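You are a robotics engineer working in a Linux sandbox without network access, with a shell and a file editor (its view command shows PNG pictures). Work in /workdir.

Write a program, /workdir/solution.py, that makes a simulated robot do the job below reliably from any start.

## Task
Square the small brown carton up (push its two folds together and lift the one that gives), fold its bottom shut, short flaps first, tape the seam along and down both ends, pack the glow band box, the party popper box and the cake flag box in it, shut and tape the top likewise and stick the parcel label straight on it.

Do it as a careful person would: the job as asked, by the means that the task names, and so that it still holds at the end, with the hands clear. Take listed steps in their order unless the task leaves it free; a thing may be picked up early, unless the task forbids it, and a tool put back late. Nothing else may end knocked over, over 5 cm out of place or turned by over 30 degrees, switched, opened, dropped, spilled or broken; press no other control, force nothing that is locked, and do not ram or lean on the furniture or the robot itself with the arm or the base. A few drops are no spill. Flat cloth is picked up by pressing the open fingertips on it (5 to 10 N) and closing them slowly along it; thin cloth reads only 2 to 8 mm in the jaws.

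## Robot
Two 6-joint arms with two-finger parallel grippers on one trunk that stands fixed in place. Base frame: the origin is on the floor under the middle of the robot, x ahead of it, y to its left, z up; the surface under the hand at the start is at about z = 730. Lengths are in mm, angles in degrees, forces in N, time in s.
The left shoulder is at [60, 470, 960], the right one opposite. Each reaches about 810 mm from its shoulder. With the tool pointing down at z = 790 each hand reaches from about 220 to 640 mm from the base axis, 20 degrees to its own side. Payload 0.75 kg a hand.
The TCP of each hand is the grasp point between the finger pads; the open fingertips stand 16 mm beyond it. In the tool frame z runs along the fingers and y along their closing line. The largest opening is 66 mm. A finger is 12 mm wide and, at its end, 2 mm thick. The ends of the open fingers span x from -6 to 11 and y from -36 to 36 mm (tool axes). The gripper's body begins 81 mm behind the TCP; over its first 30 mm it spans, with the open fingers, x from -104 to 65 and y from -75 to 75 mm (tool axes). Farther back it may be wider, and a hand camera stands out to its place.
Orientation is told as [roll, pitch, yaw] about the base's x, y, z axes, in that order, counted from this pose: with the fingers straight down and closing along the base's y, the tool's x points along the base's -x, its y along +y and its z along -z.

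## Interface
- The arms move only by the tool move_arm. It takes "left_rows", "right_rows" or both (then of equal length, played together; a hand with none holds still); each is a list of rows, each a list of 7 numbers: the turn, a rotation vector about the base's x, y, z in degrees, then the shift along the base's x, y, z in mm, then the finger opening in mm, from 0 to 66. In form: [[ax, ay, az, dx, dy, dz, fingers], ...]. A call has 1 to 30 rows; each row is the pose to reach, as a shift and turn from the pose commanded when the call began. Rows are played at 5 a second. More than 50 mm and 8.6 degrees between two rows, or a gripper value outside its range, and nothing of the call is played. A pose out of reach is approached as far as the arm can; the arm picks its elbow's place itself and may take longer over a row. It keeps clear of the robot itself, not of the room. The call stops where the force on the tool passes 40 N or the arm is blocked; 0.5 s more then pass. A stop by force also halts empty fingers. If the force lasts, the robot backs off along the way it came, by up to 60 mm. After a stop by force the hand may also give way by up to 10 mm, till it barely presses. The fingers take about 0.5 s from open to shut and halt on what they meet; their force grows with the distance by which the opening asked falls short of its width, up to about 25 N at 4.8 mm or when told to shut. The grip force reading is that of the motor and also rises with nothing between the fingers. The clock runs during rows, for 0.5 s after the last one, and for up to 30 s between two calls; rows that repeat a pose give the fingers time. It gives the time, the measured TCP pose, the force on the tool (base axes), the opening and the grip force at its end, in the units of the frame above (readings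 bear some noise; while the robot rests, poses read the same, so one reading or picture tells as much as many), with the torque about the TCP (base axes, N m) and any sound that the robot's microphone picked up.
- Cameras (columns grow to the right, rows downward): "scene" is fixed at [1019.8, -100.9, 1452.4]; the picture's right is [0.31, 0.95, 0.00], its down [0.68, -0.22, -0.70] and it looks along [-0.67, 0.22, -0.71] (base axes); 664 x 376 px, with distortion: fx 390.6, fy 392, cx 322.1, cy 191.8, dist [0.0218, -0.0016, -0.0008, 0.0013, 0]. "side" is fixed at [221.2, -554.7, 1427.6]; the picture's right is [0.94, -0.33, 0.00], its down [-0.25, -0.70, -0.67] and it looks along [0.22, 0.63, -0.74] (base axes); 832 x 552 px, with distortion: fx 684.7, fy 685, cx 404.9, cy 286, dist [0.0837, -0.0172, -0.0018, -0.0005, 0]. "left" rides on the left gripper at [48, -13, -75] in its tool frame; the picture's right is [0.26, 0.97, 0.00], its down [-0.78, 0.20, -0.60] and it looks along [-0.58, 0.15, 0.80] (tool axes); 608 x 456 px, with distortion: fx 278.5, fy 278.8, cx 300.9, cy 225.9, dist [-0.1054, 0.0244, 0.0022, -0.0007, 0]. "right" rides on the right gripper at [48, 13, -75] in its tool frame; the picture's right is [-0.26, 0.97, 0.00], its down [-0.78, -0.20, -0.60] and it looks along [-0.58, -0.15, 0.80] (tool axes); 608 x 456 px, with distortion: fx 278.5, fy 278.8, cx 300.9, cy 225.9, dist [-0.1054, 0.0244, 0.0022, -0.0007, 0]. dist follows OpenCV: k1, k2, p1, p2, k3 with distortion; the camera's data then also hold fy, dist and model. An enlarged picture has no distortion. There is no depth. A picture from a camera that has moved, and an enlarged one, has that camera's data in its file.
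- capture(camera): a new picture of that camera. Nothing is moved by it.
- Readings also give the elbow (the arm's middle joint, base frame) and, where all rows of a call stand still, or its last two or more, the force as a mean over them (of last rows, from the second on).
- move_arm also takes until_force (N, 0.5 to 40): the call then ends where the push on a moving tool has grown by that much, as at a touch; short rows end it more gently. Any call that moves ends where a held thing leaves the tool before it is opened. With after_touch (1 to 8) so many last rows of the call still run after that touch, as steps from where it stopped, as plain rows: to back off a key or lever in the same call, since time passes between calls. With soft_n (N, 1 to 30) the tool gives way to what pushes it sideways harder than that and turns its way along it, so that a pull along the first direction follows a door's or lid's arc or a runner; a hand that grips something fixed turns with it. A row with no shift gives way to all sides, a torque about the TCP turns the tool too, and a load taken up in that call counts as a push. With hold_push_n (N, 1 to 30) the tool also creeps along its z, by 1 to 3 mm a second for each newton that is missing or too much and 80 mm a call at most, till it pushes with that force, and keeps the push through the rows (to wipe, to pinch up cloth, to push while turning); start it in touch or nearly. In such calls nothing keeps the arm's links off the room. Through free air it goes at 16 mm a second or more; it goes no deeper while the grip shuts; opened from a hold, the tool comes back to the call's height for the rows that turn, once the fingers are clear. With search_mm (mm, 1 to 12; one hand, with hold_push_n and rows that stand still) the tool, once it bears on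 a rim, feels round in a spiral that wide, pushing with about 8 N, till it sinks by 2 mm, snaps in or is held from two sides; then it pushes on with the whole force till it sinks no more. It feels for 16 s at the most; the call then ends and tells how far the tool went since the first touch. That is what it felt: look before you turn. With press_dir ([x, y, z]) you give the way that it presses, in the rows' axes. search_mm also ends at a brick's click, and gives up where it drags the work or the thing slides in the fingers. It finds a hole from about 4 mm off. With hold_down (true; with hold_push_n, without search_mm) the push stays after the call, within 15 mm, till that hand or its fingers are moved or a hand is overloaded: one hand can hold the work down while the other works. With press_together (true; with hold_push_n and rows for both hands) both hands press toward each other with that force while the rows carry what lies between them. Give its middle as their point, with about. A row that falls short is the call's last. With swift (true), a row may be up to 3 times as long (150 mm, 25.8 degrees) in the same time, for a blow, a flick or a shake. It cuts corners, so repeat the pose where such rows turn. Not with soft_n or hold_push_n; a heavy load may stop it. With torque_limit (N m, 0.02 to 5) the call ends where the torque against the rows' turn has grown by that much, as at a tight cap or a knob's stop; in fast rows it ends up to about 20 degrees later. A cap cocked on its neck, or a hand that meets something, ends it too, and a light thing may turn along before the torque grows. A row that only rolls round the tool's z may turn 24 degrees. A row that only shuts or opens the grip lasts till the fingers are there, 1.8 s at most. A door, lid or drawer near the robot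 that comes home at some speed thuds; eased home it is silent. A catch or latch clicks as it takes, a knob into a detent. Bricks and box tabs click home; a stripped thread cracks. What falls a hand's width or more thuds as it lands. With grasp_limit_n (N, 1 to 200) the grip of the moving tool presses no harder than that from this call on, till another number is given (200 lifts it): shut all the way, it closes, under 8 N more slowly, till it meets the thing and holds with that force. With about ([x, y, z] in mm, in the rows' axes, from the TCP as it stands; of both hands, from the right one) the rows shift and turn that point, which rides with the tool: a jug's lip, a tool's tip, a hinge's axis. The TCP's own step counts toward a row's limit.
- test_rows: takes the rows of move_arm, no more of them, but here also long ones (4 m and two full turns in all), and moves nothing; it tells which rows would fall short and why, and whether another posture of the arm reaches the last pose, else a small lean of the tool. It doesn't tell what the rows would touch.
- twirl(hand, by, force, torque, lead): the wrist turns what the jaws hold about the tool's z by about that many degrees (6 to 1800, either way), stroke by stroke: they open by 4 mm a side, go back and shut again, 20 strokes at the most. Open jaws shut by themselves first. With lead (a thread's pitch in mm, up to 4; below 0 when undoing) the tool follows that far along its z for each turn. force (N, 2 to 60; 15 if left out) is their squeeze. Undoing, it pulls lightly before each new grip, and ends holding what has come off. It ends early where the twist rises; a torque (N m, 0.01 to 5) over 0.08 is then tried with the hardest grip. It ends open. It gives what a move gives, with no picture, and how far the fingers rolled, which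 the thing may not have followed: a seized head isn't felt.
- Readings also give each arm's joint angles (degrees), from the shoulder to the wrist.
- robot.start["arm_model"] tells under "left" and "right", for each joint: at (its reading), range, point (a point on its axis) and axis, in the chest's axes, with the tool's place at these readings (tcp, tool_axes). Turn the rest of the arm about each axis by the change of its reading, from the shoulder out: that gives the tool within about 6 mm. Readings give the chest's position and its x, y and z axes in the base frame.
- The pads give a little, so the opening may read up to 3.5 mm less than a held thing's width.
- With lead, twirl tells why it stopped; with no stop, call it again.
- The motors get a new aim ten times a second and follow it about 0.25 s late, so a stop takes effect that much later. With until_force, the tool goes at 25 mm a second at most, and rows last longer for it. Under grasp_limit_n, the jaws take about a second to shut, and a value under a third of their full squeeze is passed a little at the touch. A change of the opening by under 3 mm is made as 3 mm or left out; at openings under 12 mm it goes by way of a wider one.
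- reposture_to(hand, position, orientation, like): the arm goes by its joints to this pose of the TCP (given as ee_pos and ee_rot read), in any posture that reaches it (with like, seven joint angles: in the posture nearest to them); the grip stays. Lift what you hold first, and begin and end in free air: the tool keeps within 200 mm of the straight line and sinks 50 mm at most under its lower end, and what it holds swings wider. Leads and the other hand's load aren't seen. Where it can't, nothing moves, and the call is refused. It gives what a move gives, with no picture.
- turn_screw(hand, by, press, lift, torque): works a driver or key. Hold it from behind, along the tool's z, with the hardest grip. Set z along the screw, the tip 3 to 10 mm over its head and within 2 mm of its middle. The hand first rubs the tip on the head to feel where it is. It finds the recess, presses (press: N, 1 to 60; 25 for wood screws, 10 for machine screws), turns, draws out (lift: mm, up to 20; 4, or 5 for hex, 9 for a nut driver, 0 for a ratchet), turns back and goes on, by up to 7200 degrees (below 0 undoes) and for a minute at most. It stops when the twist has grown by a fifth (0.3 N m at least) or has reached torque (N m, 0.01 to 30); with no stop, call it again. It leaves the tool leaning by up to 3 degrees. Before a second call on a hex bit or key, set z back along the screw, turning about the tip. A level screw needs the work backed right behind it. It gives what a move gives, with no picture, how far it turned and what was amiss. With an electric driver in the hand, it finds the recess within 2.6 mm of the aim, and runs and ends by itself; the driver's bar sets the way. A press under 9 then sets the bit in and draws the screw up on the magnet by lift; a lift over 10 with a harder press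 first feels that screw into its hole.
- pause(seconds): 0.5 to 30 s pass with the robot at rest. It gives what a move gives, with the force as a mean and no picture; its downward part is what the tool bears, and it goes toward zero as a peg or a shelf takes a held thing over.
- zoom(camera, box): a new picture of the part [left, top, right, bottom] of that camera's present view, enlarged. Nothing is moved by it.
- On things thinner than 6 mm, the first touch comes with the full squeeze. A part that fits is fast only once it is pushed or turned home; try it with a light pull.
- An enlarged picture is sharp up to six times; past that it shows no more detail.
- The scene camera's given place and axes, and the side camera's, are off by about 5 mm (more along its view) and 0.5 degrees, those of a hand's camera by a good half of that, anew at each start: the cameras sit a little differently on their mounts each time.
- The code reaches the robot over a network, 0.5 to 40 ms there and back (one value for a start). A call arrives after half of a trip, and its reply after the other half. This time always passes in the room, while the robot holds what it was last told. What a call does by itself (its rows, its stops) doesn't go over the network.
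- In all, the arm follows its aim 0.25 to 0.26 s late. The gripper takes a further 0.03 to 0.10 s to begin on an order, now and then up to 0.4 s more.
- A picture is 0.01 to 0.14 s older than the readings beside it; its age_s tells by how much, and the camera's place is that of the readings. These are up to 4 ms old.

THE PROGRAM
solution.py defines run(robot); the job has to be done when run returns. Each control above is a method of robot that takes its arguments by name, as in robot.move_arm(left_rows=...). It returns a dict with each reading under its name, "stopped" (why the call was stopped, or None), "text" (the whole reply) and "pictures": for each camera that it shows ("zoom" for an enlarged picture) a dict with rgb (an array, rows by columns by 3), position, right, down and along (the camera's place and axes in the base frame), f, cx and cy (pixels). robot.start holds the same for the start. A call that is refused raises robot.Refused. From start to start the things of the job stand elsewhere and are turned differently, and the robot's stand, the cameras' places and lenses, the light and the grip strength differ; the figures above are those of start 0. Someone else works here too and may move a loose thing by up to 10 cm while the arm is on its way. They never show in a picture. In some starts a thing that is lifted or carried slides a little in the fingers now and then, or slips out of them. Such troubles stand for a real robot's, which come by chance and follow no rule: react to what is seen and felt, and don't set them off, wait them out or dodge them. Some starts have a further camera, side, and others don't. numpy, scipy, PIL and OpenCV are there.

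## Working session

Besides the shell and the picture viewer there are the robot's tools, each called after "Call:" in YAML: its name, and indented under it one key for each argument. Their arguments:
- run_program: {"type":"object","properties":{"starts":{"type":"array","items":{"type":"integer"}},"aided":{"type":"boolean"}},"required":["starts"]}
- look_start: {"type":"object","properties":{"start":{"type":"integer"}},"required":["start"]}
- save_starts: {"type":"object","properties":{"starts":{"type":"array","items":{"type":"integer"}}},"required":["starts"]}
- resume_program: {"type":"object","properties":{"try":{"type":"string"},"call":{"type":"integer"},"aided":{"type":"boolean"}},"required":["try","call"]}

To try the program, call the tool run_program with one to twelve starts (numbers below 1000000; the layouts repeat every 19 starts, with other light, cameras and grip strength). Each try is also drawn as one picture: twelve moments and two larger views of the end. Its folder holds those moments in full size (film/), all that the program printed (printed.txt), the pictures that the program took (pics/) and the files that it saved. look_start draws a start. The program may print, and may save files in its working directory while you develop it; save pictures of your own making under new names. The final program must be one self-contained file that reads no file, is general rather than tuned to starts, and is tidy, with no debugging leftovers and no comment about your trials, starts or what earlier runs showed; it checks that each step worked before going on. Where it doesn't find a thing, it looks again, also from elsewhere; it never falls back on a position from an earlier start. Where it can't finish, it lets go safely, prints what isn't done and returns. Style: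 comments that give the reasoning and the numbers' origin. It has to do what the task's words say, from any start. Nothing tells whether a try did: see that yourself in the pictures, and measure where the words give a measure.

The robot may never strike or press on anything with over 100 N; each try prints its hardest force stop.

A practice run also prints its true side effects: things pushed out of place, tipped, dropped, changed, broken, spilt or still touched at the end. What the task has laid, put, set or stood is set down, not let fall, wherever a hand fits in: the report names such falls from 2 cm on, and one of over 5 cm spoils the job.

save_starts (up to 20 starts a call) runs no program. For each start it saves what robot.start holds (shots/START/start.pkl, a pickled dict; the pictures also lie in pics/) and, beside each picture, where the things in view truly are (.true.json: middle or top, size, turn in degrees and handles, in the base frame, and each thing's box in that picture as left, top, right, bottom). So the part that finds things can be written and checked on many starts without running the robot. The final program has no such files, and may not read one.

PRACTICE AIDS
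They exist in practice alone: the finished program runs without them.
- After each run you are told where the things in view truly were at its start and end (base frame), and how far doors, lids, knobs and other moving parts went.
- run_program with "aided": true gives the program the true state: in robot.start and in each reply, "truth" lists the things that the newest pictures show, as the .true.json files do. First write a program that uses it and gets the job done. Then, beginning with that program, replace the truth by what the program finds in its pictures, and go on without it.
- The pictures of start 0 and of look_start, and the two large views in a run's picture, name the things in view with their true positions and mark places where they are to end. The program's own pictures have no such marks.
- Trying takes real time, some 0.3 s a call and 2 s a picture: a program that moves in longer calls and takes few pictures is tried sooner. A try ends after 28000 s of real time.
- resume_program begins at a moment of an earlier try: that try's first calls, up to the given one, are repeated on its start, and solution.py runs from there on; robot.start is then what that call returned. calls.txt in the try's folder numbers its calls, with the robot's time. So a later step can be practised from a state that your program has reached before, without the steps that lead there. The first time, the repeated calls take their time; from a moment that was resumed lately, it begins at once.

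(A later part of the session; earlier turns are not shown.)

View /workdir/w/m1.png

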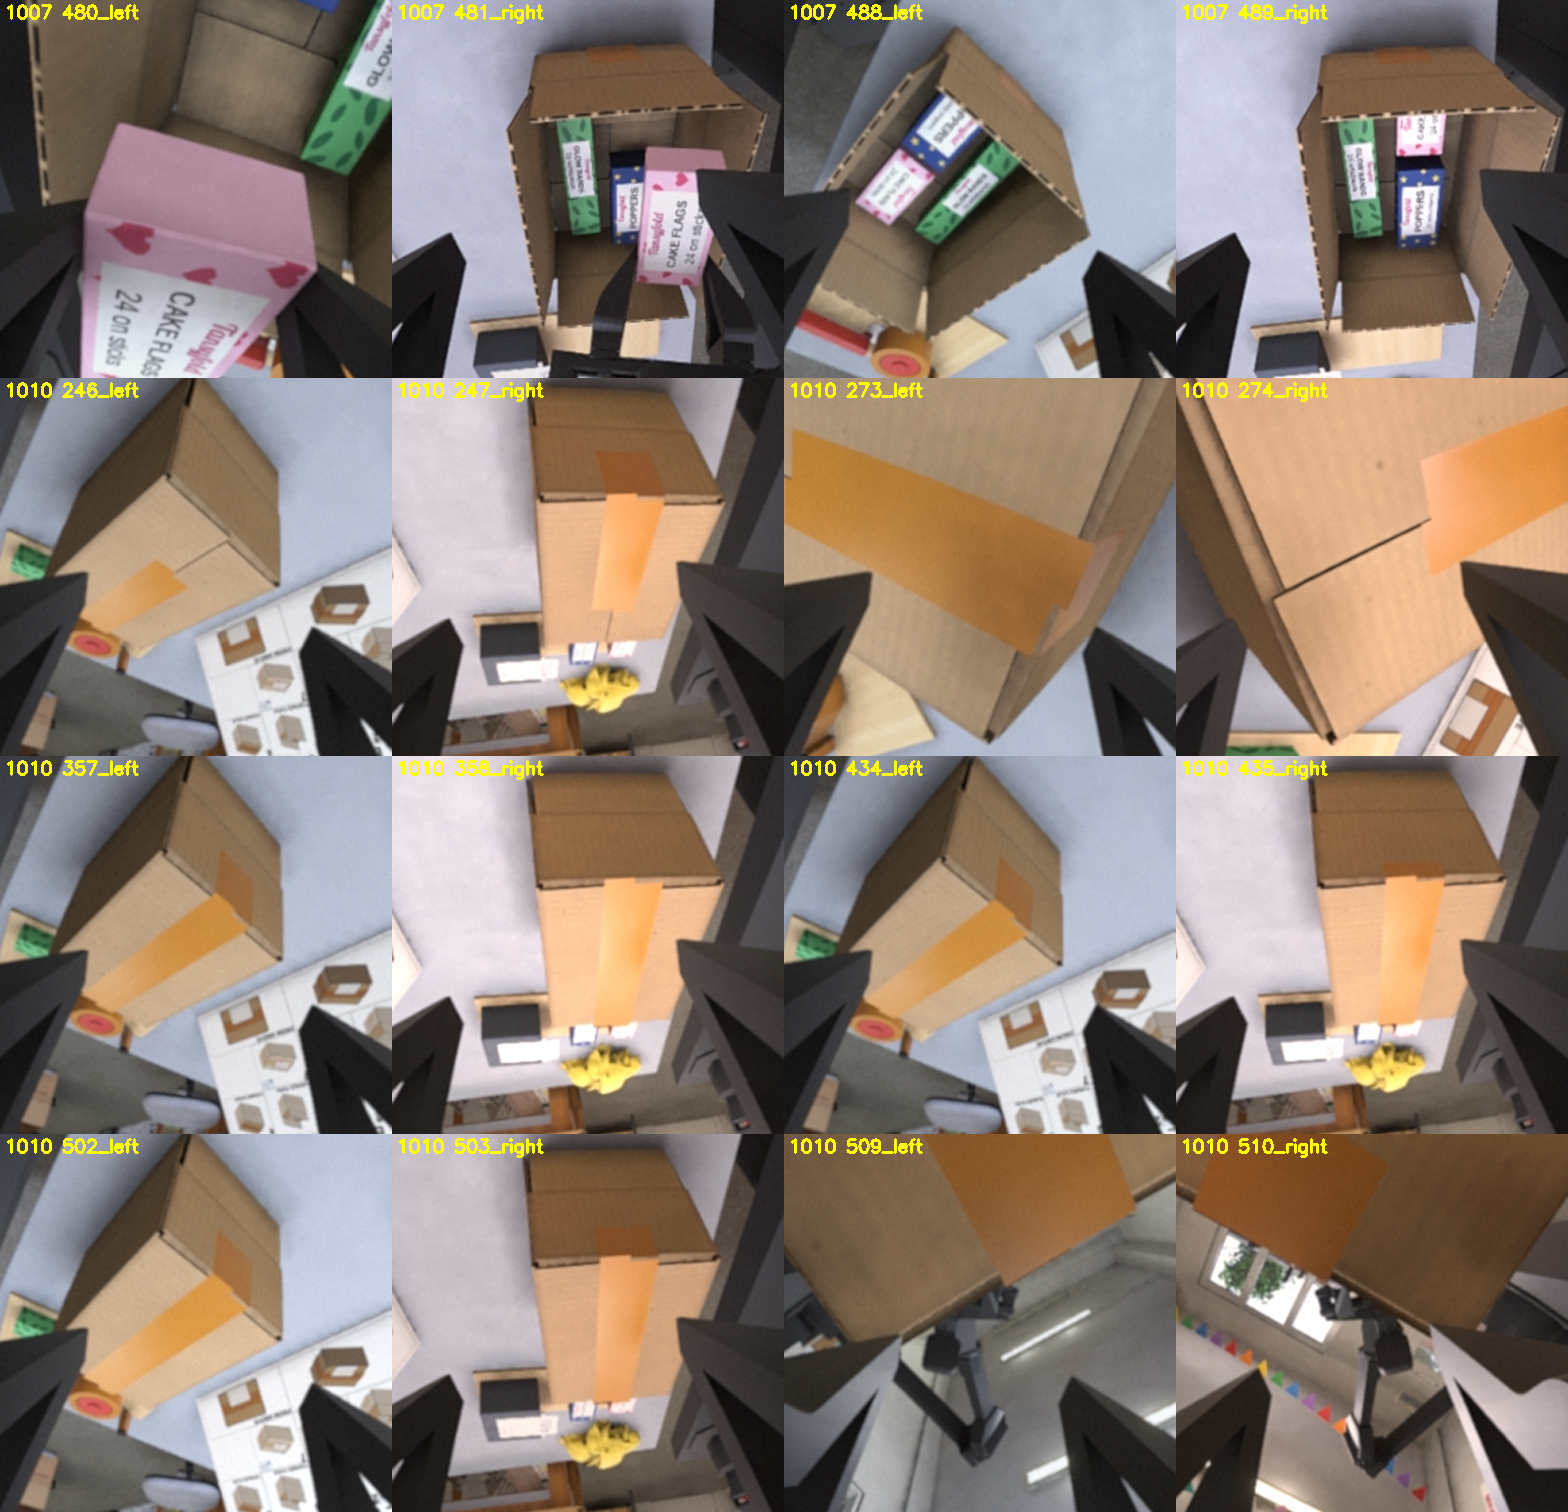

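```bash
cd /workdir && cat w/mk2.sh; sed -n 1,200p w/dev2.py | cut -c1-330
```

```text
#!/bin/sh
# w/mk2.sh 'python line' : dev build
cd /workdir; cat w/core.py w/room.py w/eye.py $(ls w/find.py 2>/dev/null) w/job.py w/dev2.py > solution.py; echo "$1" >> solution.py; python3 -c "import ast;ast.parse(open('solution.py').read())"


# ================= development harness (not part of the final program)
import pickle, os, sys, time, copy, traceback
_log=open('log.txt','w') if os.getcwd().startswith('/workdir/runs') else sys.stdout
def log(*a): _log.write(' '.join(str(x) for x in a)+'\n'); _log.flush()
def F(v,n=0): return str(np.round(np.asarray(v,float),n).tolist()).replace('.0,',',').replace('.0]',']').replace(', ',',')
class Spy:
    def __init__(s,robot): s.robot=robot; s.Refused=robot.Refused; s.start=robot.start; s.n=0; s.tr={}; s.fresh={}; s.shots=0; s.t0=time.time(); s.take(robot.start)
    def take(s,r):
        s.new={t['name'].replace('small brown ',''):t for t in r.get('truth',[])}
        for k,t in s.new.items():
            o=s.tr.get(k)
            if o and 'carton' not in k and P.__dict__.get('step',0)<13 and 'size' in t and norm(vec(*t['centre'])-o['centre'])>25 and not any(v is not None for v in P.load.values()): log(f'#{s.n}   moved',k,o['centre'],t['centre'],t['yaw'])
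        s.tr.update(s.new)
    def __getattr__(s,name):
        def call(**a):
            r=getattr(s.robot,name)(**a); s.n+=1; s.take(r)
            if name in('capture','zoom'): s.shots+=1; return r
            if r['stopped']: log(f'#{s.n} STOPPED',r['stopped'][:90])
            if 'out of reach' in r['text']: log(f'#{s.n} STOPPED short',re.search(r'\w+ hand out of reach.*',r['text']).group()[:170])
            if name=='reposture_to' and P.__dict__.get('step',0): log(f'#{s.n} jump',a['hand'])
            f=sys._getframe(1)
            while f and f.f_code.co_name in('call','play','move','go','shift','<lambda>'): f=f.f_back
            s.where=f'{f.f_code.co_name}:{f.f_lineno}'
            return r
        return call
FITS=[]; TRACE=open('trace.txt','w') if _log is not sys.stdout else open(os.devnull,'w')
_play=Arms.play
def play(self,rows,**k):
    n=len(self.heard); before=dict(self.sent),{h:self.reading(h) for h in HANDS}
    try:
        _play(self,rows,**k)
        for h in rows[0]: LAGS.append(dict(h=h,where=S.where,step=P.step,sent=self.sent[h],read=self.reading(h),sense=self.sense[h],aim=self.aim[h],trim=self.trim[h],push=self.push[h],load=self.load[h] is not None,sent0=before[0][h],read0=before[1][h],rows=np.array([r[h][0] for r in rows[-4:]]),n=len(rows)))
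    finally:
        L=self.last; TRACE.write(f"#{S.n} {S.where} "+' '.join(f"{h[0]} p={F(self.pose(h)[0])} e={F(self.error(h),1)} F={F(L[h+'_contact_force'])} w={L[h+'_width']}" for h in rows[0])+' '+' '.join(self.heard[n:])+'\n'); TRACE.flush()
Arms.play=play
_picture=Watcher.picture
def picture(self,h):
    v=_picture(self,h); v.truth=S.new; v.index=S.shots; v.call=S.n; v.state=dict(step=P.step,tool={k:self.pose(k) for k in HANDS},width={k:self.width(k) for k in HANDS},room=copy.copy(self.room)); SHOTS.append(v)
    for k in range(26*0,len(SHOTS)-(40 if P.step==0 else 14)):
        if not isinstance(SHOTS[k],dict): SHOTS[k]=bare(SHOTS[k])
    return v
Watcher.picture=picture; SHOTS=[]
def bare(v):
    if isinstance(v,dict): return v
    d=dict(v.__dict__); d.pop('rgb'); d['free']=cv2.imencode('.png',d['free'])[1]; return {k:x for k,x in d.items() if not k.startswith('_')}
def plain(o):
    if isinstance(o,(Block,Carton,Rig)): return ('obj',type(o).__name__,plain(o.__dict__))
    if isinstance(o,dict): return {k:plain(v) for k,v in o.items()}
    if isinstance(o,(list,tuple)): return type(o)(plain(v) for v in o)
    return o
def live(o):
    if isinstance(o,tuple) and len(o)==3 and isinstance(o[0],str) and o[0]=='obj': x=object.__new__(globals()[o[1]]); x.__dict__.update(live(o[2])); return x
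    if isinstance(o,dict): return {k:live(v) for k,v in o.items()}
    if isinstance(o,(list,tuple)): return type(o)(live(v) for v in o)
    return o
def true_thing(name,T):
    t=T.get({'tape gun':'red tape gun'}.get(name,name))
    if not t: return None
    if name=='tape gun': return Gun(t['centre'],Rz(t['yaw']))
    if name=='label feeder':
        return Feeder(vec(*t['centre'][:2],776.5),Rz(t['yaw']+90))
    return Block(t['centre'],Rz(t['yaw']),t['size'])
def true_carton(T,guess):
    t=T.get('carton')
    if not t: return None
    az=guess.az+wrap(t['yaw']-guess.az,180); c=vec(*t['centre']); u,v=heading(az),heading(az-90)
    a=[T[k]['now'] for k in('carton right wall','carton left wall') if k in T]+[180-T[k]['now'] for k in('carton back wall',) if k in T]; a=a[0] if a else guess.shear
    if t['tilt']<45 or t['tilt']>135:
        lower=guess.lower; g=guess.but(lying=True,az=az,shear=a if not lower else 90.,place=c-(75*cos(a)*u if not lower else 0))
    else:
        s=np.sign((guess.c-c)@v); e=1 if s>0 else -1; own=heading(t['yaw']+180)
        g=guess.but(lying=False,az=az,place=c+s*(1.75+75*sin(a))*v-75*cos(a)*own,shear=a if (own@u)*s>0 else 180-a)
    up=list(guess.upper); ends='top' if guess.lower else 'bottom'
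    for k,f in T.items():
        if k.endswith(ends+' flap') and not g.lying:
            d=vec(*f['centre'])-g.c; short='left' in k or 'right' in k
            up[(0 if d@u>0 else 2) if short else (1 if d@v>0 else 3)]=f['now']
    return g.but(upper=up)
HPRY=10.3
def true_held(T,pose):
    t=T.get('red tape gun')
    if not t: return None
    p,R=pose; c=(t['centre']-p)@R; d=(vec(*t['centre'])-t['handles'][0])@R
    return HeldGun(c,Ry(-atan2(d[2],d[0]))@Rx(180)@Rz(-atan2(d[1],np.hypot(d[0],d[2]))-HPRY))
def merged(views):
    T={}
    for v in views: T.update(v.truth)
    return T
def tell(o):
    if o is None: return 'None'
    if isinstance(o,Carton): return f"{F(o.place,1)} az {o.az:.1f} sh {o.shear:.0f} {F(o.upper)}"
    if isinstance(o,HeldGun): return f"{F(o.centre,1)} hang {o.hang:.1f} pry {-np.degrees(np.arcsin(o.R[1,0])):.1f}"
    return f"{F(o.centre,1)} yaw {o.yaw:.1f}"
REAL={k:globals().get(k) for k in('find_things','fit_carton','fit_thing','stays','fit_held_gun')}
USE=set(REAL); _strangers=strangers
def strangers(views,things): return DRY_OTHERS if DRY else _strangers(views,things)
DRY_OTHERS=[]
def record(kind,views,guess,true,*args,name=''):
    FITS.append(plain(dict(kind=kind,name=name,views=[v.index for v in views],guess=guess,true=true,step=P.step,call=S.n,pose=P.pose('right'))))
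    got=None
    if REAL[kind] and not DRY:
        t=time.time(); got=REAL[kind](*args); t=time.time()-t
    if DRY: log(f'#{S.n} {name or kind[4:]}',tell(guess))
    else:
        W=got if kind!='fit_held_gun' or not got else HeldGun(args[1][0]+args[1][1]@got.centre,args[1][1]@got.R)
        log(f'#{S.n} {name or kind[4:]} v{views[-1].index}',tell(got),f'r{rating(name or ("carton" if kind=="fit_carton" else "tape gun"),views,W):.2f}' if got else '','| true',tell(true),f'{t:.0f}s' if t>2 else '')
    return got if kind in USE and not DRY else true
def fit_carton(views,guess): return record('fit_carton',views,guess,guess if DRY else true_carton(merged(views[-2:]),guess),views,guess)
def fit_thing(name,views,guess,boards): return record('fit_thing',views,guess,guess if DRY else true_thing(name,merged(views[-1:])),name,views,guess,boards,name=name)
def fit_held_gun(views,pose): return record('fit_held_gun',views,P.held_gun,P.held_gun if DRY else true_held(merged(views),pose),views,pose)
def stays(name,views,thing):
    T=merged(views); t=true_carton(T,thing) if name=='carton' else true_thing(name,T)
    FITS.append(plain(dict(kind='stays',name=name,views=[v.index for v in views],guess=thing,true=t,step=P.step,call=S.n)))
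    if DRY: return True
    got=REAL['stays'](name,views,thing); off=norm(t.centre-thing.centre) if t else 0
    if not got or off>12: log(f'#{S.n} stays',name,got,f'true off {off:.0f}',f'r{rating(name,views,slide(views,COLOURS[name],thing,9,3)):.2f}')
    return got
_he=height_error
def height_error(views):
    if DRY: return 0.
    e=_he(views); log('   height error',e); return e
_tape=tape_along
def tape_along(views,carton):
    if DRY: return np.ones(15,bool)
    t=_tape(views,carton); log('   tape',''.join('.#'[int(x)] for x in t)); return t
def find_things(views):
    T=S.tr; out={k:true_thing(k,T) for k in(*BOXES,'tape gun','label feeder','order board','tape gun board')}
    out['carton']=true_carton(T,Carton((400,0),90.,True,2.)); g=out['glow band box']
    if out['tape gun'] is None: out['tape gun']=Gun(vec(*g.at((59.5,-120,0))[:2],768),g.R)
    if out['tape gun board'] is None: out['tape gun board']=Block(vec(*g.at((60.5,-90,0))[:2],734.5),g.R,(350,240,9))
    g=out['party popper box']
    if out['label feeder'] is None: out['label feeder']=Feeder(vec(*g.at((0,141,0))[:2],776.5),g.R@Rz(90))
    if out['order board'] is None: out['order board']=Block(vec(*g.at((0,40,0))[:2],734.5),g.R,(160,340,9))
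    FITS.append(plain(dict(kind='find_things',views=[v.index for v in views],true=out)))
    pass
    if REAL['find_things'] and not DRY:
        got=REAL['find_things'](views)
        log('  ',*[f'{k[:6]}:'+(F((got[k].centre-out[k].centre)[:2]) if k in got else 'MISSING') for k in out])
        if 'find_things' in USE: return got
    return out
Carton.taped=False
def print(*a):
    e=sys.exc_info()[1]
    if DRY and e: raise e
    log('TROUBLE',f'#{S.n}',*a,*([[f'{f.name}:{f.lineno}' for f in traceback.extract_tb(e.__traceback__)][1:]] if e else []))
    if not DRY: dump()
_inside,_label=lies_inside,fit_label
def lies_inside(name,views,carton):
    if DRY: return True
    r=_inside(name,views,carton); log('   inside',r); return r
def fit_label(views,guess,reach):
    if DRY: return guess if reach>9 else None
    r=_label(views,guess,reach); t=[x for k,x in merged(views).items() if 'label' in k and 'feeder' not in k]
    log('   label',tell(r),'guess',tell(guess),r and f"r{support(views,('white',),*outline(r)).mean():.2f}",[(x['centre'],x['yaw'],x.get('tilt')) for x in t]); return r
DRY=False; RESUME=None; UNTIL=99; STATES={}
KEYS={}; LAGS=[]
def dump(): pickle.dump(KEYS,open('keys.pkl','wb')); pickle.dump(dict(lags=LAGS,states=STATES,fits=FITS,shots=plain([bare(v) for v in SHOTS])),open('state.pkl','wb'))
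def run(robot):
    global P,S
    P=Packer.__new__(Packer); P.load={}; S=Spy(robot); S.where=''; Packer.__init__(P,S); first=0
    if robot.start['clock']>1:
        import glob
        key=lambda r:np.r_[r['left_joint angles'],r['right_joint angles']]
        for f in sorted(glob.glob('/workdir/runs/*/keys.pkl'))[::-1]:
            c=[(np.abs(q-key(robot.start)).max()+abs(t-robot.start['clock'])/20,k) for k,(t,q) in pickle.load(open(f,'rb')).items()]
            if min(c)[0]<1.5 and os.path.dirname(f)!=os.getcwd() and (not RESUME or any(r in f for r in RESUME)): break
        else: log('no state'); return
        d=pickle.load(open(f.replace('keys','state'),'rb'))['states']; first=min(c)[1]; log('resumed',f,first,round(min(c)[0],2))
        S.n,S.tr,state=d[first]; P.__dict__.update(live(state)); STAND[:]=state.get('STAND',0); STATES.update({k:v for k,v in d.items() if k<first})
        KEYS.update({k:v for k,v in pickle.load(open(f,'rb')).items() if k<first})
    try:
        for k,(name,step) in list(enumerate(P.steps()))[first:UNTIL]:
            P.step=k; P.STAND=STAND.copy(); STATES[k]=copy.deepcopy((S.n,S.tr,plain({a:b for a,b in P.__dict__.items() if a not in('robot','last','put_back')})))
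            KEYS[k]=(P.last['clock'],np.r_[P.last['left_joint angles'],P.last['right_joint angles']])
            log(f'== {k} {name} at call {S.n}, {time.time()-S.t0:.0f}s',__import__('resource').getrusage(0).ru_maxrss//1024,'MB')
            if not P.attempt(name,step): P.let_go(); raise Trouble('gave up')
            if not DRY: dump()
        STATES[k+1]=copy.deepcopy((S.n,S.tr,plain({a:b for a,b in P.__dict__.items() if a not in('robot','last','put_back')})))
        KEYS[k+1]=(P.last['clock'],np.r_[P.last['left_joint angles'],P.last['right_joint angles']])
        log(f'== done at call {S.n}, {time.time()-S.t0:.0f}s')
    except Exception as e: log('FAILED',f'#{S.n}',repr(e),[f'{f.name}:{f.lineno}' for f in traceback.extract_tb(e.__traceback__)][1:]) if not isinstance(e,Stopped) else log('FAILED',f'#{S.n}',[f'{f.name}:{f.lineno}' for f in traceback.extract_tb(e.__traceback__)][1:])
    if not DRY: dump()
```

```bash
cd /workdir && grep -n "def gun_stop" -A22 solution.py; grep -n "def take_gun" -A62 solution.py; grep -n "def fit_held_gun" -A32 solution.py; sed -n 190,395p solution.py
```

```text
1567:def gun_stop(held, roller, az, slope, force=(0, 0, 0)):
1568-    """The tool pose that puts the gun's roller at a place, bound for az, with the handle raised by slope. The force is
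1569-    wanted at the roller; the gun's weight of 3.5 N comes on top."""
1570-    ahead = heading(az)
1571-    x, y = -cos(slope) * ahead - sin(slope) * Z, cos(slope) * Z - sin(slope) * ahead
1572-    R = np.column_stack([x, y, np.cross(x, y)]) @ held.R.T
1573-    p = roller - R @ held.at(Gun.ROLLER)
1574-    return {'right': (p, R, 0, wrench(vec(*force), roller - p) + wrench(3.5 * Z, R @ held.at(Gun.WEIGHT)))}
1575-
1576-
1577-def label_stop(edge, az, grasp, along=0., up=0., opening=34, pitch=25., back=0.):
1578-    """The left fingertips by the label's free edge; the label runs toward az. grasp holds the hand's heading from that
1579-    direction and its roll. The pads pitch about the label's cross axis only, as its edge can't twist."""
1580-    R = turn(heading(az + 90) * pitch) @ lean(az + grasp[0], 90, grasp[1])
1581-    return {'left': (*tip(edge + along * heading(az) + up * Z - back * heading(az + grasp[0]), R), opening)}
1582-
1583-
1584-def dab_stop(place, up, force=0.):
1585-    """The shut right fingertips over a place on the label."""
1586-    return {'right': (*tip(place + up * Z, lean(90, 20), (7, 0, 16)), 0, -force * Z)}
1587-
1588-
1589-class Packer(Watcher):
1982:    def take_gun(self):
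1983-        """Take the gun by its handle. Held softly, with 14 N, it pivots between the pads as the hand lifts the handle
1984-        about the nose; once it lies against its stop, the grip is made firm. So the roller's place in the hand is
1985-        known."""
1986-        h = 'right'
1987-        for _ in range(3):
1988-            seen = self.see('tape gun', h, self.things['tape gun'].yaw)
1989-            gun = reachable_gun(seen)
1990-            p, R = gun_grasp(gun)
1991-            self.approach({h: (p + 70 * Z, R, 66)})
1992-            if not self.still_there('tape gun', h):
1993-                continue
1994-            # Its home is where it was found, or where someone else has put it since; not where it was dropped.
1995-            if not self.gun_astray and (self.gun_home is None or norm(seen.centre - self.gun_home.centre) > 35):
1996-                self.gun_home = seen
1997-            self.gun_astray, self.put_back[h] = True, self.put_gun
1998-            self.move([{h: (p + 35 * Z, R, 50)}, {h: (p,)}], step=12)
1999-            self.settle(h)
2000-            self.move([{h: (p, R, 0)}] * 5, grasp_limit_n=14)
2001-            # The handle is 22 wide, and the pads give by up to 3.5.
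2002-            if 17 < self.width(h) < 29:
2003-                self.held_gun = HeldGun.hanging(HeldGun.STOP)
2004-                self.load[h], self.room['tape gun'] = self.held_gun.balls(), []
2005-                try:
2006-                    self.move([{h: (gun_grasp(gun, a)[0] + 10 * Z,)} for a in (10, 20, 30, 40, 55)], step=12)
2007-                    self.move([{h: ()}] * 3 + [{h: (gun_grasp(gun, 70)[0] + 10 * Z,)}], step=12, grasp_limit_n=200)
2008-                    self.shift(h, 50 * Z - 40 * unit((p - shoulder(h)) * (X + Y)))
2009-                    if self.width(h) > 17:
2010-                        return
2011-                except Dropped:
2012-                    pass
2013-                self.load[h] = None
2014-                self.note('tape gun', gun)
2015-            self.move([{h: (None, None, 50)}] * 3)
2016-            self.shift(h, 70 * Z)
2017-        raise Trouble('the tape gun can not be picked up')
2018-
2019-    def put_gun(self):
2020-        """Set the gun down nose first, as it was lifted. It has to end well within the 50 mm and 30 degrees allowed."""
2021-        h, home, gun = 'right', self.gun_home, reachable_gun(self.gun_home)
2022-        p, R = gun_grasp(gun, 55)
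2023-        for tries_left in (2, 1, 0):
2024-            self.wind(solve(h, p, R)[5])
2025-            self.approach({h: (p + 60 * Z, R, 0)})
2026-            self.move([{h: (p + 25 * Z,)}] + [{h: (gun_grasp(gun, a)[0],)} for a in range(50, -1, -10)], step=11)
2027-            self.settle(h)
2028-            self.move([{h: (None, None, 50)}] * 3)
2029-            self.load[h] = None
2030-            self.shift(h, 90 * Z)
2031-            self.note('tape gun', gun)
2032-            seen = self.see('tape gun', h, gun.yaw)
2033-            if norm(seen.centre - home.centre) < 30 and abs(wrap(seen.yaw - home.yaw)) < 20:
2034-                self.gun_astray = False
2035-                return
2036-            if tries_left:
2037-                self.take_gun()
2038-        raise Trouble('the tape gun is not back in its place')
2039-
2040-    def tape_half(self):
2041-        """Tape the right half of the seam and that end wall, while the left hand holds the flaps down with 20 N."""
2042-        if norm(self.carton.place - SPOT[:2]) > 40 or abs(self.carton.az - 84) > 10:
2043-            self.let_go()
2044-            self.see_carton()
1247:def fit_held_gun(views, pose):
1248-    """The gun in the tool's axes, or None. Any swing is as likely as another; pry and slip are rather small."""
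1249-    def placed(how):
1250-        gun = HeldGun.hanging(*how)
1251-        return HeldGun(pose[0] + pose[1] @ gun.centre, pose[1] @ gun.R)
1252-
1253-    def merit(how, blur):
1254-        odd = norm((how - vec(how[0], 0, 63, 8)) / (10, 10, 10, 5))
1255-        return support(views, COLOURS['tape gun'], *outline(placed(how)), blur).sum() - 3 * odd ** 2
1256-
1257-    grid = [vec(angle, pry, along, 8)
1258-            for angle in range(9, 64, 3) for pry in (-6, -3, 0, 3, 6) for along in (58, 66, 74)]
1259-    steps = (1.5, 0, 0, 0), (0, 1.5, 0, 0), (0, 0, 4, 0), (0, 0, 0, 3), (1, 0, 0, 3.5)
1260-    how = max(climb(merit, start, steps) for start in sorted(grid, key=lambda how: -merit(how, 4.))[:3])[1]
1261-    return best_of('tape gun', views, [placed(how)]) and HeldGun.hanging(*how)
1262-
1263-
1264-def refine_carton(views, guess, reach, swing):
1265-    """The carton's place, shear and flap angles, beginning with a guess."""
1266-    def merit(option, part=slice(None)):
1267-        """Marks that agree by less than 0.25 count against it, and so does a flap far from its guess."""
1268-        blocks = option.blocks()
1269-        found = support(views, CARD, np.vstack([block_marks(block) for block in blocks[part]]), blocks, 1.5)
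1270-        return (found - .25).sum() - np.abs(option.upper - guess.upper) @ (.25, .04, .25, .04)
1271-
1272-    def sheared(shear):
1273-        """While it lies, most of what is seen is the upper wall, so that one is kept in its place."""
1274-        shift = carton.lying * 75 * (cos(shear) - cos(carton.shear))
1275-        return carton.but(shear=shear, place=carton.place + shift * carton.u[:2])
1276-
1277-    carton = slide(views, CARD, guess, reach, swing)
1278-    for changes, wide in ((np.arange(-24, 25, 4), True), (np.arange(-4, 5, 2), False)):
1279-        if guess.shear > 15 and not guess.lower:
    if not np.any(push):
        return np.zeros(6)
    p, R = forward(h, q)
    moved = [forward(h, q + step) for step in np.eye(6) * .01]
    levers = np.array([np.r_[(p1 - p) / 1000, np.radians(rotvec(R1 @ R.T))] for p1, R1 in moved]) / np.radians(.01)
    return levers @ push / STIFFNESS


def margin(q):
    """The degrees left in the joint that is nearest to its limit."""
    return -180. if q is None else float(min((q - LIMITS[:, 0]).min(), (LIMITS[:, 1] - q).min()))


class Arms:
    """Moves in true coordinates, on arms that sag, stick and read wrong.

    For each hand: a true joint angle is its reading plus `offset`, `aim` is the true posture wanted, and `sent` is the
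    command that brings the arm there. `sense` tells on which side of its friction each joint lies (-1 to 1), `push` is
    the wrench that the tool is to exert, and `load` is the shape of what it carries.

    A way is a list of stops. A stop gives for one hand or both (TCP, tool axes, opening, push); what is None or left
    out stays as it was."""

    def __init__(self, robot):
        self.robot, self.last, STAND[:] = robot, robot.start, 0
        self.offset = {h: np.zeros(6) for h in HANDS}
        self.friction = {h: np.ones(6) for h in HANDS}
        self.sag = {h: np.zeros(6) for h in HANDS}
        self.grip = {h: self.last[h + '_width'] for h in HANDS}
        self.load = dict.fromkeys(HANDS)
        self.aim, self.push, self.sent, self.sense, self.trim, self.unsure = {}, {}, {}, {}, {}, {}
        self.heard = []
        for h in HANDS:
            self.adopt(h)

    def call(self, name, **arguments):
        """Call a control and keep its readings and sounds. Returns why it fell short, if it did."""
        try:
            self.last = getattr(self.robot, name)(**arguments)
        except self.robot.Refused as refusal:
            raise Trouble(f'the robot refused a move: {refusal}')
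        self.heard += ' '.join(re.findall(r'heard: (.*)', self.last['text'])).replace(',', ' ').split()
        short = re.search(r'\w+ hand out of reach.*', self.last['text'])
        return self.last['stopped'] or short and short.group()

    def reading(self, h):
        """The joint readings. They are rounded to 0.1 degree, a millimetre at the hand, so the pose reading refines
        them."""
        # The third of the seven angles belongs to a joint that these arms don't have.
        coarse = np.delete(np.array(self.last[h + '_joint angles'], float), 2)
        R = Rotation.from_euler('xyz', self.last[h + '_ee_rot'], degrees=True).as_matrix() @ DOWN
        fine = inverse(h, self.last[h + '_ee_pos'] + STAND, R, coarse)
        return coarse if fine is None or np.abs(fine - coarse).max() > .5 else fine

    def joints(self, h):
        return self.reading(h) + self.offset[h]

    def pose(self, h):
        return forward(h, self.joints(h))

    def goal(self, h):
        return forward(h, self.aim[h])

    def error(self, h):
        """How far the TCP is from its goal: a millimetre or two in free air, more where something holds it back."""
        return self.pose(h)[0] - self.goal(h)[0]

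    def width(self, h):
        return self.last[h + '_width']

    def adopt(self, h):
        """Take the posture as it is for the aim, as the robot does after a stop."""
        self.aim[h], self.sent[h], self.unsure[h] = self.joints(h), self.reading(h), True
        self.sense[h], self.trim[h], self.push[h] = np.zeros(6), np.zeros(6), np.zeros(6)

    def correct(self, h, offset):
        self.aim[h], self.offset[h] = self.aim[h] + offset - self.offset[h], offset

    def lag(self, h, q, sense):
        """By how many degrees the joints come to rest off their command. Gravity pulls shoulder, elbow and wrist down,
        the shoulder the more the farther out the wrist is, and friction leaves each joint short by a band. The figures
        are the joints' measured rest errors; gauge adapts them to this robot."""
        out = np.hypot(*(links(h, q)[1] - shoulder(h))[:2])
        middle = vec(0, .11 + .0023 * out, .385, 0, .075, 0) + self.sag[h]
        band = vec(.205, .62 + .00077 * out, .505, .3, .295, .3) * self.friction[h]
        return middle - sense * band + self.trim[h]

    def gauge(self):
        """Swing all joints 1.5 degrees either way, which is more than the band, to measure friction and sag."""
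        home, lags, model = dict(self.aim), [], []
        for side in (1, -1):
            self.play([{h: (home[h] + side * t, self.grip[h], np.zeros(6)) for h in HANDS}
                       for t in (-1, -.5, 0, .5, 1, 1.3, 1.5, 1.5)])
            lags.append({h: self.reading(h) - self.sent[h] for h in HANDS})
            model.append({h: self.lag(h, self.aim[h], side) for h in HANDS})
        for h in HANDS:
            self.friction[h] *= np.clip((lags[1][h] - lags[0][h]) / (model[1][h] - model[0][h]), .4, 2)
            self.sag[h] += np.clip((lags[0][h] + lags[1][h] - model[0][h] - model[1][h]) / 2, -.4, .4)

    def jump(self, h, q):
        """Go to a posture by the joints. Rows are relative, so this is the only move that can bend the wrist over or
        make the command exactly known again after a stop."""
        sense, self.trim[h] = np.clip(self.sense[h] + (q - self.aim[h]) / .05, -1, 1), np.zeros(6)
        sent = q - self.offset[h] - self.lag(h, q, sense)
        p, R = forward(h, sent)
        stopped = self.call('reposture_to', hand=h, position=(p - STAND).tolist(), like=np.insert(sent, 2, 0).tolist(),
                            orientation=Rotation.from_matrix(R @ DOWN).as_euler('xyz', degrees=True).tolist())
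        self.aim[h], self.sent[h], self.sense[h], self.unsure[h] = q, sent, sense, False
        if stopped or np.abs(self.joints(h) - q).max() > 6:
            self.adopt(h)
            raise Stopped(f'the {h} arm did not take its posture')

    def plan(self, way, step, twist):
        """Joint rows along the straight lines between stops, at most `step` mm, `twist` degrees and 4 N apart."""
        hands = [h for h in HANDS if any(h in stop for stop in way)]
        now = {h: (*self.goal(h), self.grip[h], self.push[h]) for h in hands}
        q, rows = dict(self.aim), []
        for stop in way:
            to = {h: [a if b is None else b for a, b in zip(now[h], (*stop.get(h, ()), *[None] * 4))] for h in hands}
            for h in hands:
                to[h][3] = to[h][3] if len(to[h][3]) == 6 else wrench(to[h][3])
            spin = {h: rotvec(to[h][1] @ now[h][1].T) for h in hands}
            count = int(max(max(norm(to[h][0] - now[h][0]) / step, norm(spin[h]) / twist,
                                norm(to[h][3] - now[h][3]) / 4) for h in hands) - 1e-6) + 1
            for t in np.arange(1, count + 1) / count:
                for h in hands:
                    p = now[h][0] + t * (to[h][0] - now[h][0])
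                    q[h] = inverse(h, p, turn(t * spin[h]) @ now[h][1], q[h])
                    if q[h] is None or margin(q[h] - self.offset[h]) < 1:
                        raise Trouble(f'the {h} arm does not reach {np.round(p)}')
                rows.append({h: (q[h], *(now[h][k] + t * (to[h][k] - now[h][k]) for k in (2, 3))) for h in hands})
            now = to
        return rows

    def play(self, rows, **options):
        """Play rows of true postures, with what push, offset, sag and friction add to their commands."""
        hands = list(rows[0])
        sent, sense, steps = dict(self.sent), dict(self.sense), []
        wish = {h: self.aim[h] + give(h, self.aim[h], self.push[h]) for h in hands}
        for row in rows:
            before = dict(sent)
            for h, (q, _, push) in row.items():
                q = q + give(h, q, push)
                sense[h] = np.clip(sense[h] + (q - wish[h]) / .05, -1, 1)
                wish[h], sent[h] = q, q - self.offset[h] - self.lag(h, q, sense[h])
            ends = [(forward(h, before[h]), forward(h, sent[h])) for h in hands]
            # A row may be 50 mm and 8.6 degrees long, and a call 30 rows.
            parts = int(max(max(norm(b[0] - a[0]) / 48, norm(rotvec(b[1] @ a[1].T)) / 8.3) for a, b in ends)) + 1
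            for t in np.arange(1, parts + 1) / parts:
                steps.append({h: (before[h] + t * (sent[h] - before[h]), sense[h], *row[h]) for h in hands})
        held = {h: (self.sent[h], self.sense[h], self.aim[h], self.grip[h], self.push[h]) for h in HANDS}
        for _ in range(len(steps) // 30 + 6):
            batch, arguments = steps[:30], {}
            for h in batch[0]:
                p0, R0 = forward(h, self.sent[h])
                poses = [(*forward(h, s[h][0]), s[h][3]) for s in batch]
                arguments[h + '_rows'] = [np.r_[rotvec(R @ R0.T), p - p0, np.clip(g, 0, 66)].tolist()
                                          for p, R, g in poses]
            stopped = self.call('move_arm', **arguments, **options)
            if stopped:
                for h in HANDS:
                    self.adopt(h)
                if 'left the tool' not in stopped:
                    raise Stopped(stopped)
                for h in HANDS:
                    if self.load[h] is not None and self.width(h) < 8:
                        self.load[h] = None
                        raise Dropped(stopped)
                # The robot also reports a loss when fingers only leave a thing that they pressed on. Then go on.
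                row = re.search(r'row (\d+)', stopped)
                steps = [{**held, **s} for s in steps[min(int(row.group(1)) if row else 1, len(steps)) - 1:]]
                continue
            for h in batch[0]:
                self.sent[h], self.sense[h], self.aim[h], self.grip[h], self.push[h] = batch[-1][h]
            steps = steps[30:]
            if not steps:
                return
        raise Stopped('the move was ended again and again')

    def move(self, way, step=40., twist=7., **options):
        self.play(self.plan(way, step, twist), **options)

    def go(self, h, p=None, R=None, g=None, push=None, **options):
        self.move([{h: (p, R, g, push)}], **options)

    def shift(self, h, by, **options):
        self.go(h, self.goal(h)[0] + by, **options)

    def settle(self, *hands, within=.7, tries=2):
        """Trim away what error is left in free air; one of 8 mm or more means a contact. A joint that has to come back
        is first taken 0.4 degrees past its aim, so that it arrives from the same side of its friction."""
        for _ in range(tries):
            back, there = {}, {}
            for h in hands:
                if within < norm(self.error(h)) < 8:
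                    miss = self.aim[h] - self.joints(h)
                    side = np.where(self.sense[h] < 0, -1., 1.)
                    again = (miss * side < -.03) | (np.abs(self.sense[h]) < 1)
                    self.trim[h] = self.trim[h] - np.clip(miss, -.6, .6)
                    back[h] = (self.aim[h] - .4 * side * again, self.grip[h], self.push[h])
                    there[h] = (self.aim[h], self.grip[h], self.push[h])
            if back:
                self.play([back, back, there])


# ---------------------------------------------------------------- shapes
```

```bash
cd /workdir && w/mk2.sh "UNTIL=8" && tail -1 solution.py
```

```text
UNTIL=8
```

Call:
run_program:
  starts: [1010]
  aided: true

```text
start 1010: the program ran to its end; ended at 1076 s after 537 calls; force stops 0; side effects: none; picture: runs/105_start1010/film.png
truly, at the start (base frame, mm): small brown carton middle [395.0, 62.0, 732.0], turned -80.0 degrees; glow band box middle [325.0, -264.0, 757.0], turned 6.0 degrees; small brown carton inside top [351.0, 55.0, 808.0], turned -80.0 degrees; party popper box middle [394.0, 352.0, 760.0], turned -99.0 degrees; cake flag box middle [310.0, 365.0, 755.0], turned -99.0 degrees; parcel label middle [507.0, 335.0, 814.0], turned -99.0 degrees; label feeder middle [533.0, 331.0, 776.0], turned -99.0 degrees; order board middle [433.0, 346.0, 734.0], turned -99.0 degrees; small brown carton back bottom flap middle [332.0, -100.0, 741.0], turned to 0.0 degrees (shut 90.0, open 0.0); small brown carton front bottom flap middle [307.0, 48.0, 732.0], turned to 0.0 degrees (shut 90.0, open 0.0); small brown carton right bottom flap middle [342.0, -134.0, 734.0], turned to -0.0 degrees (shut 90.0, open 0.0); small brown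 carton left wall middle [389.0, 97.0, 738.0], turned to 2.0 degrees (shut 90.0, open 0.0); small brown carton left bottom flap middle [305.0, 83.0, 738.0], turned to 0.0 degrees (shut 90.0, open 0.0); small brown carton back wall middle [419.0, -86.0, 741.0], turned to 178.0 degrees (shut 90.0, open 0.0); small brown carton left top flap middle [473.0, 111.0, 738.0], turned to 0.0 degrees (shut 90.0, open 0.0); small brown carton right wall middle [425.0, -120.0, 734.0], turned to 2.0 degrees (shut 90.0, open 0.0)
truly, at the end (base frame, mm): small brown carton middle [435.0, -6.0, 856.0], turned 87.0 degrees; glow band box middle [325.0, -264.0, 757.0], turned 6.0 degrees; small brown carton inside top [358.0, -2.0, 901.0], turned 87.0 degrees; party popper box middle [394.0, 352.0, 760.0], turned -99.0 degrees; cake flag box middle [310.0, 365.0, 755.0], turned -99.0 degrees; parcel label middle [507.0, 335.0, 814.0], turned -99.0 degrees; small brown carton left bottom flap middle [356.0, -73.0, 903.0], turned to 90.0 degrees (shut 90.0, open 0.0); small brown carton right bottom flap middle [360.0, 75.0, 903.0], turned to 90.0 degrees (shut 90.0, open 0.0); small brown carton left wall middle [352.0, -111.0, 856.0], turned to 87.4 degrees (shut 90.0, open 0.0); small brown carton right wall middle [364.0, 113.0, 856.0], turned to 87.4 degrees (shut 90.0, open 0.0); small brown carton back bottom flap middle [320.0, 6.0, 907.0], turned to 90.3 degrees (shut 90.0, open 0.0); small brown carton front bottom flap middle [396.0, -4.0, 907.0], turned to 90.3 degrees (shut 90.0, open 0.0); small brown carton back wall middle [282.0, 8.0, 856.0], turned to 92.6 degrees (shut 90.0, open 0.0); small brown carton left top flap middle [352.0, -111.0, 772.0], turned to -0.0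 degrees (shut 90.0, open 0.0); small brown carton right top flap middle [364.0, 113.0, 772.0], turned to -0.0 degrees (shut 90.0, open 0.0); red tape gun middle [401.0, -390.0, 768.0], turned -6.0 degrees
truly, parts that move: small brown carton back bottom flap turns from 90 (shut) to 0 (open) degrees: 0 at the start, 0 to 90.3 on the way, 90.3 at the end; small brown carton front bottom flap turns from 90 (shut) to 0 (open) degrees: 0 at the start, 0 to 90.3 on the way, 90.3 at the end; small brown carton right bottom flap turns from 90 (shut) to 0 (open) degrees: -0 at the start, -0 to 121.6 on the way, 90 at the end; small brown carton left wall turns from 90 (shut) to 0 (open) degrees: 2 at the start, 2 to 134.7 on the way, 87.4 at the end; small brown carton left bottom flap turns from 90 (shut) to 0 (open) degrees: 0 at the start, 0 to 130.6 on the way, 90 at the end; small brown carton back wall turns from 90 (shut) to 0 (open) degrees: 178 at the start, 45.3 to 178 on the way, 92.6 at the end; small brown carton left top flap turns from 90 (shut) to 0 (open) degrees: 0 at the start, 0 to 0 on the way, -0 at the end; small brown carton right wall turns from 90 (shut) to 0 (open) degrees: 2 at the start, 2 to 134.7 on the way, 87.4 at the end
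```

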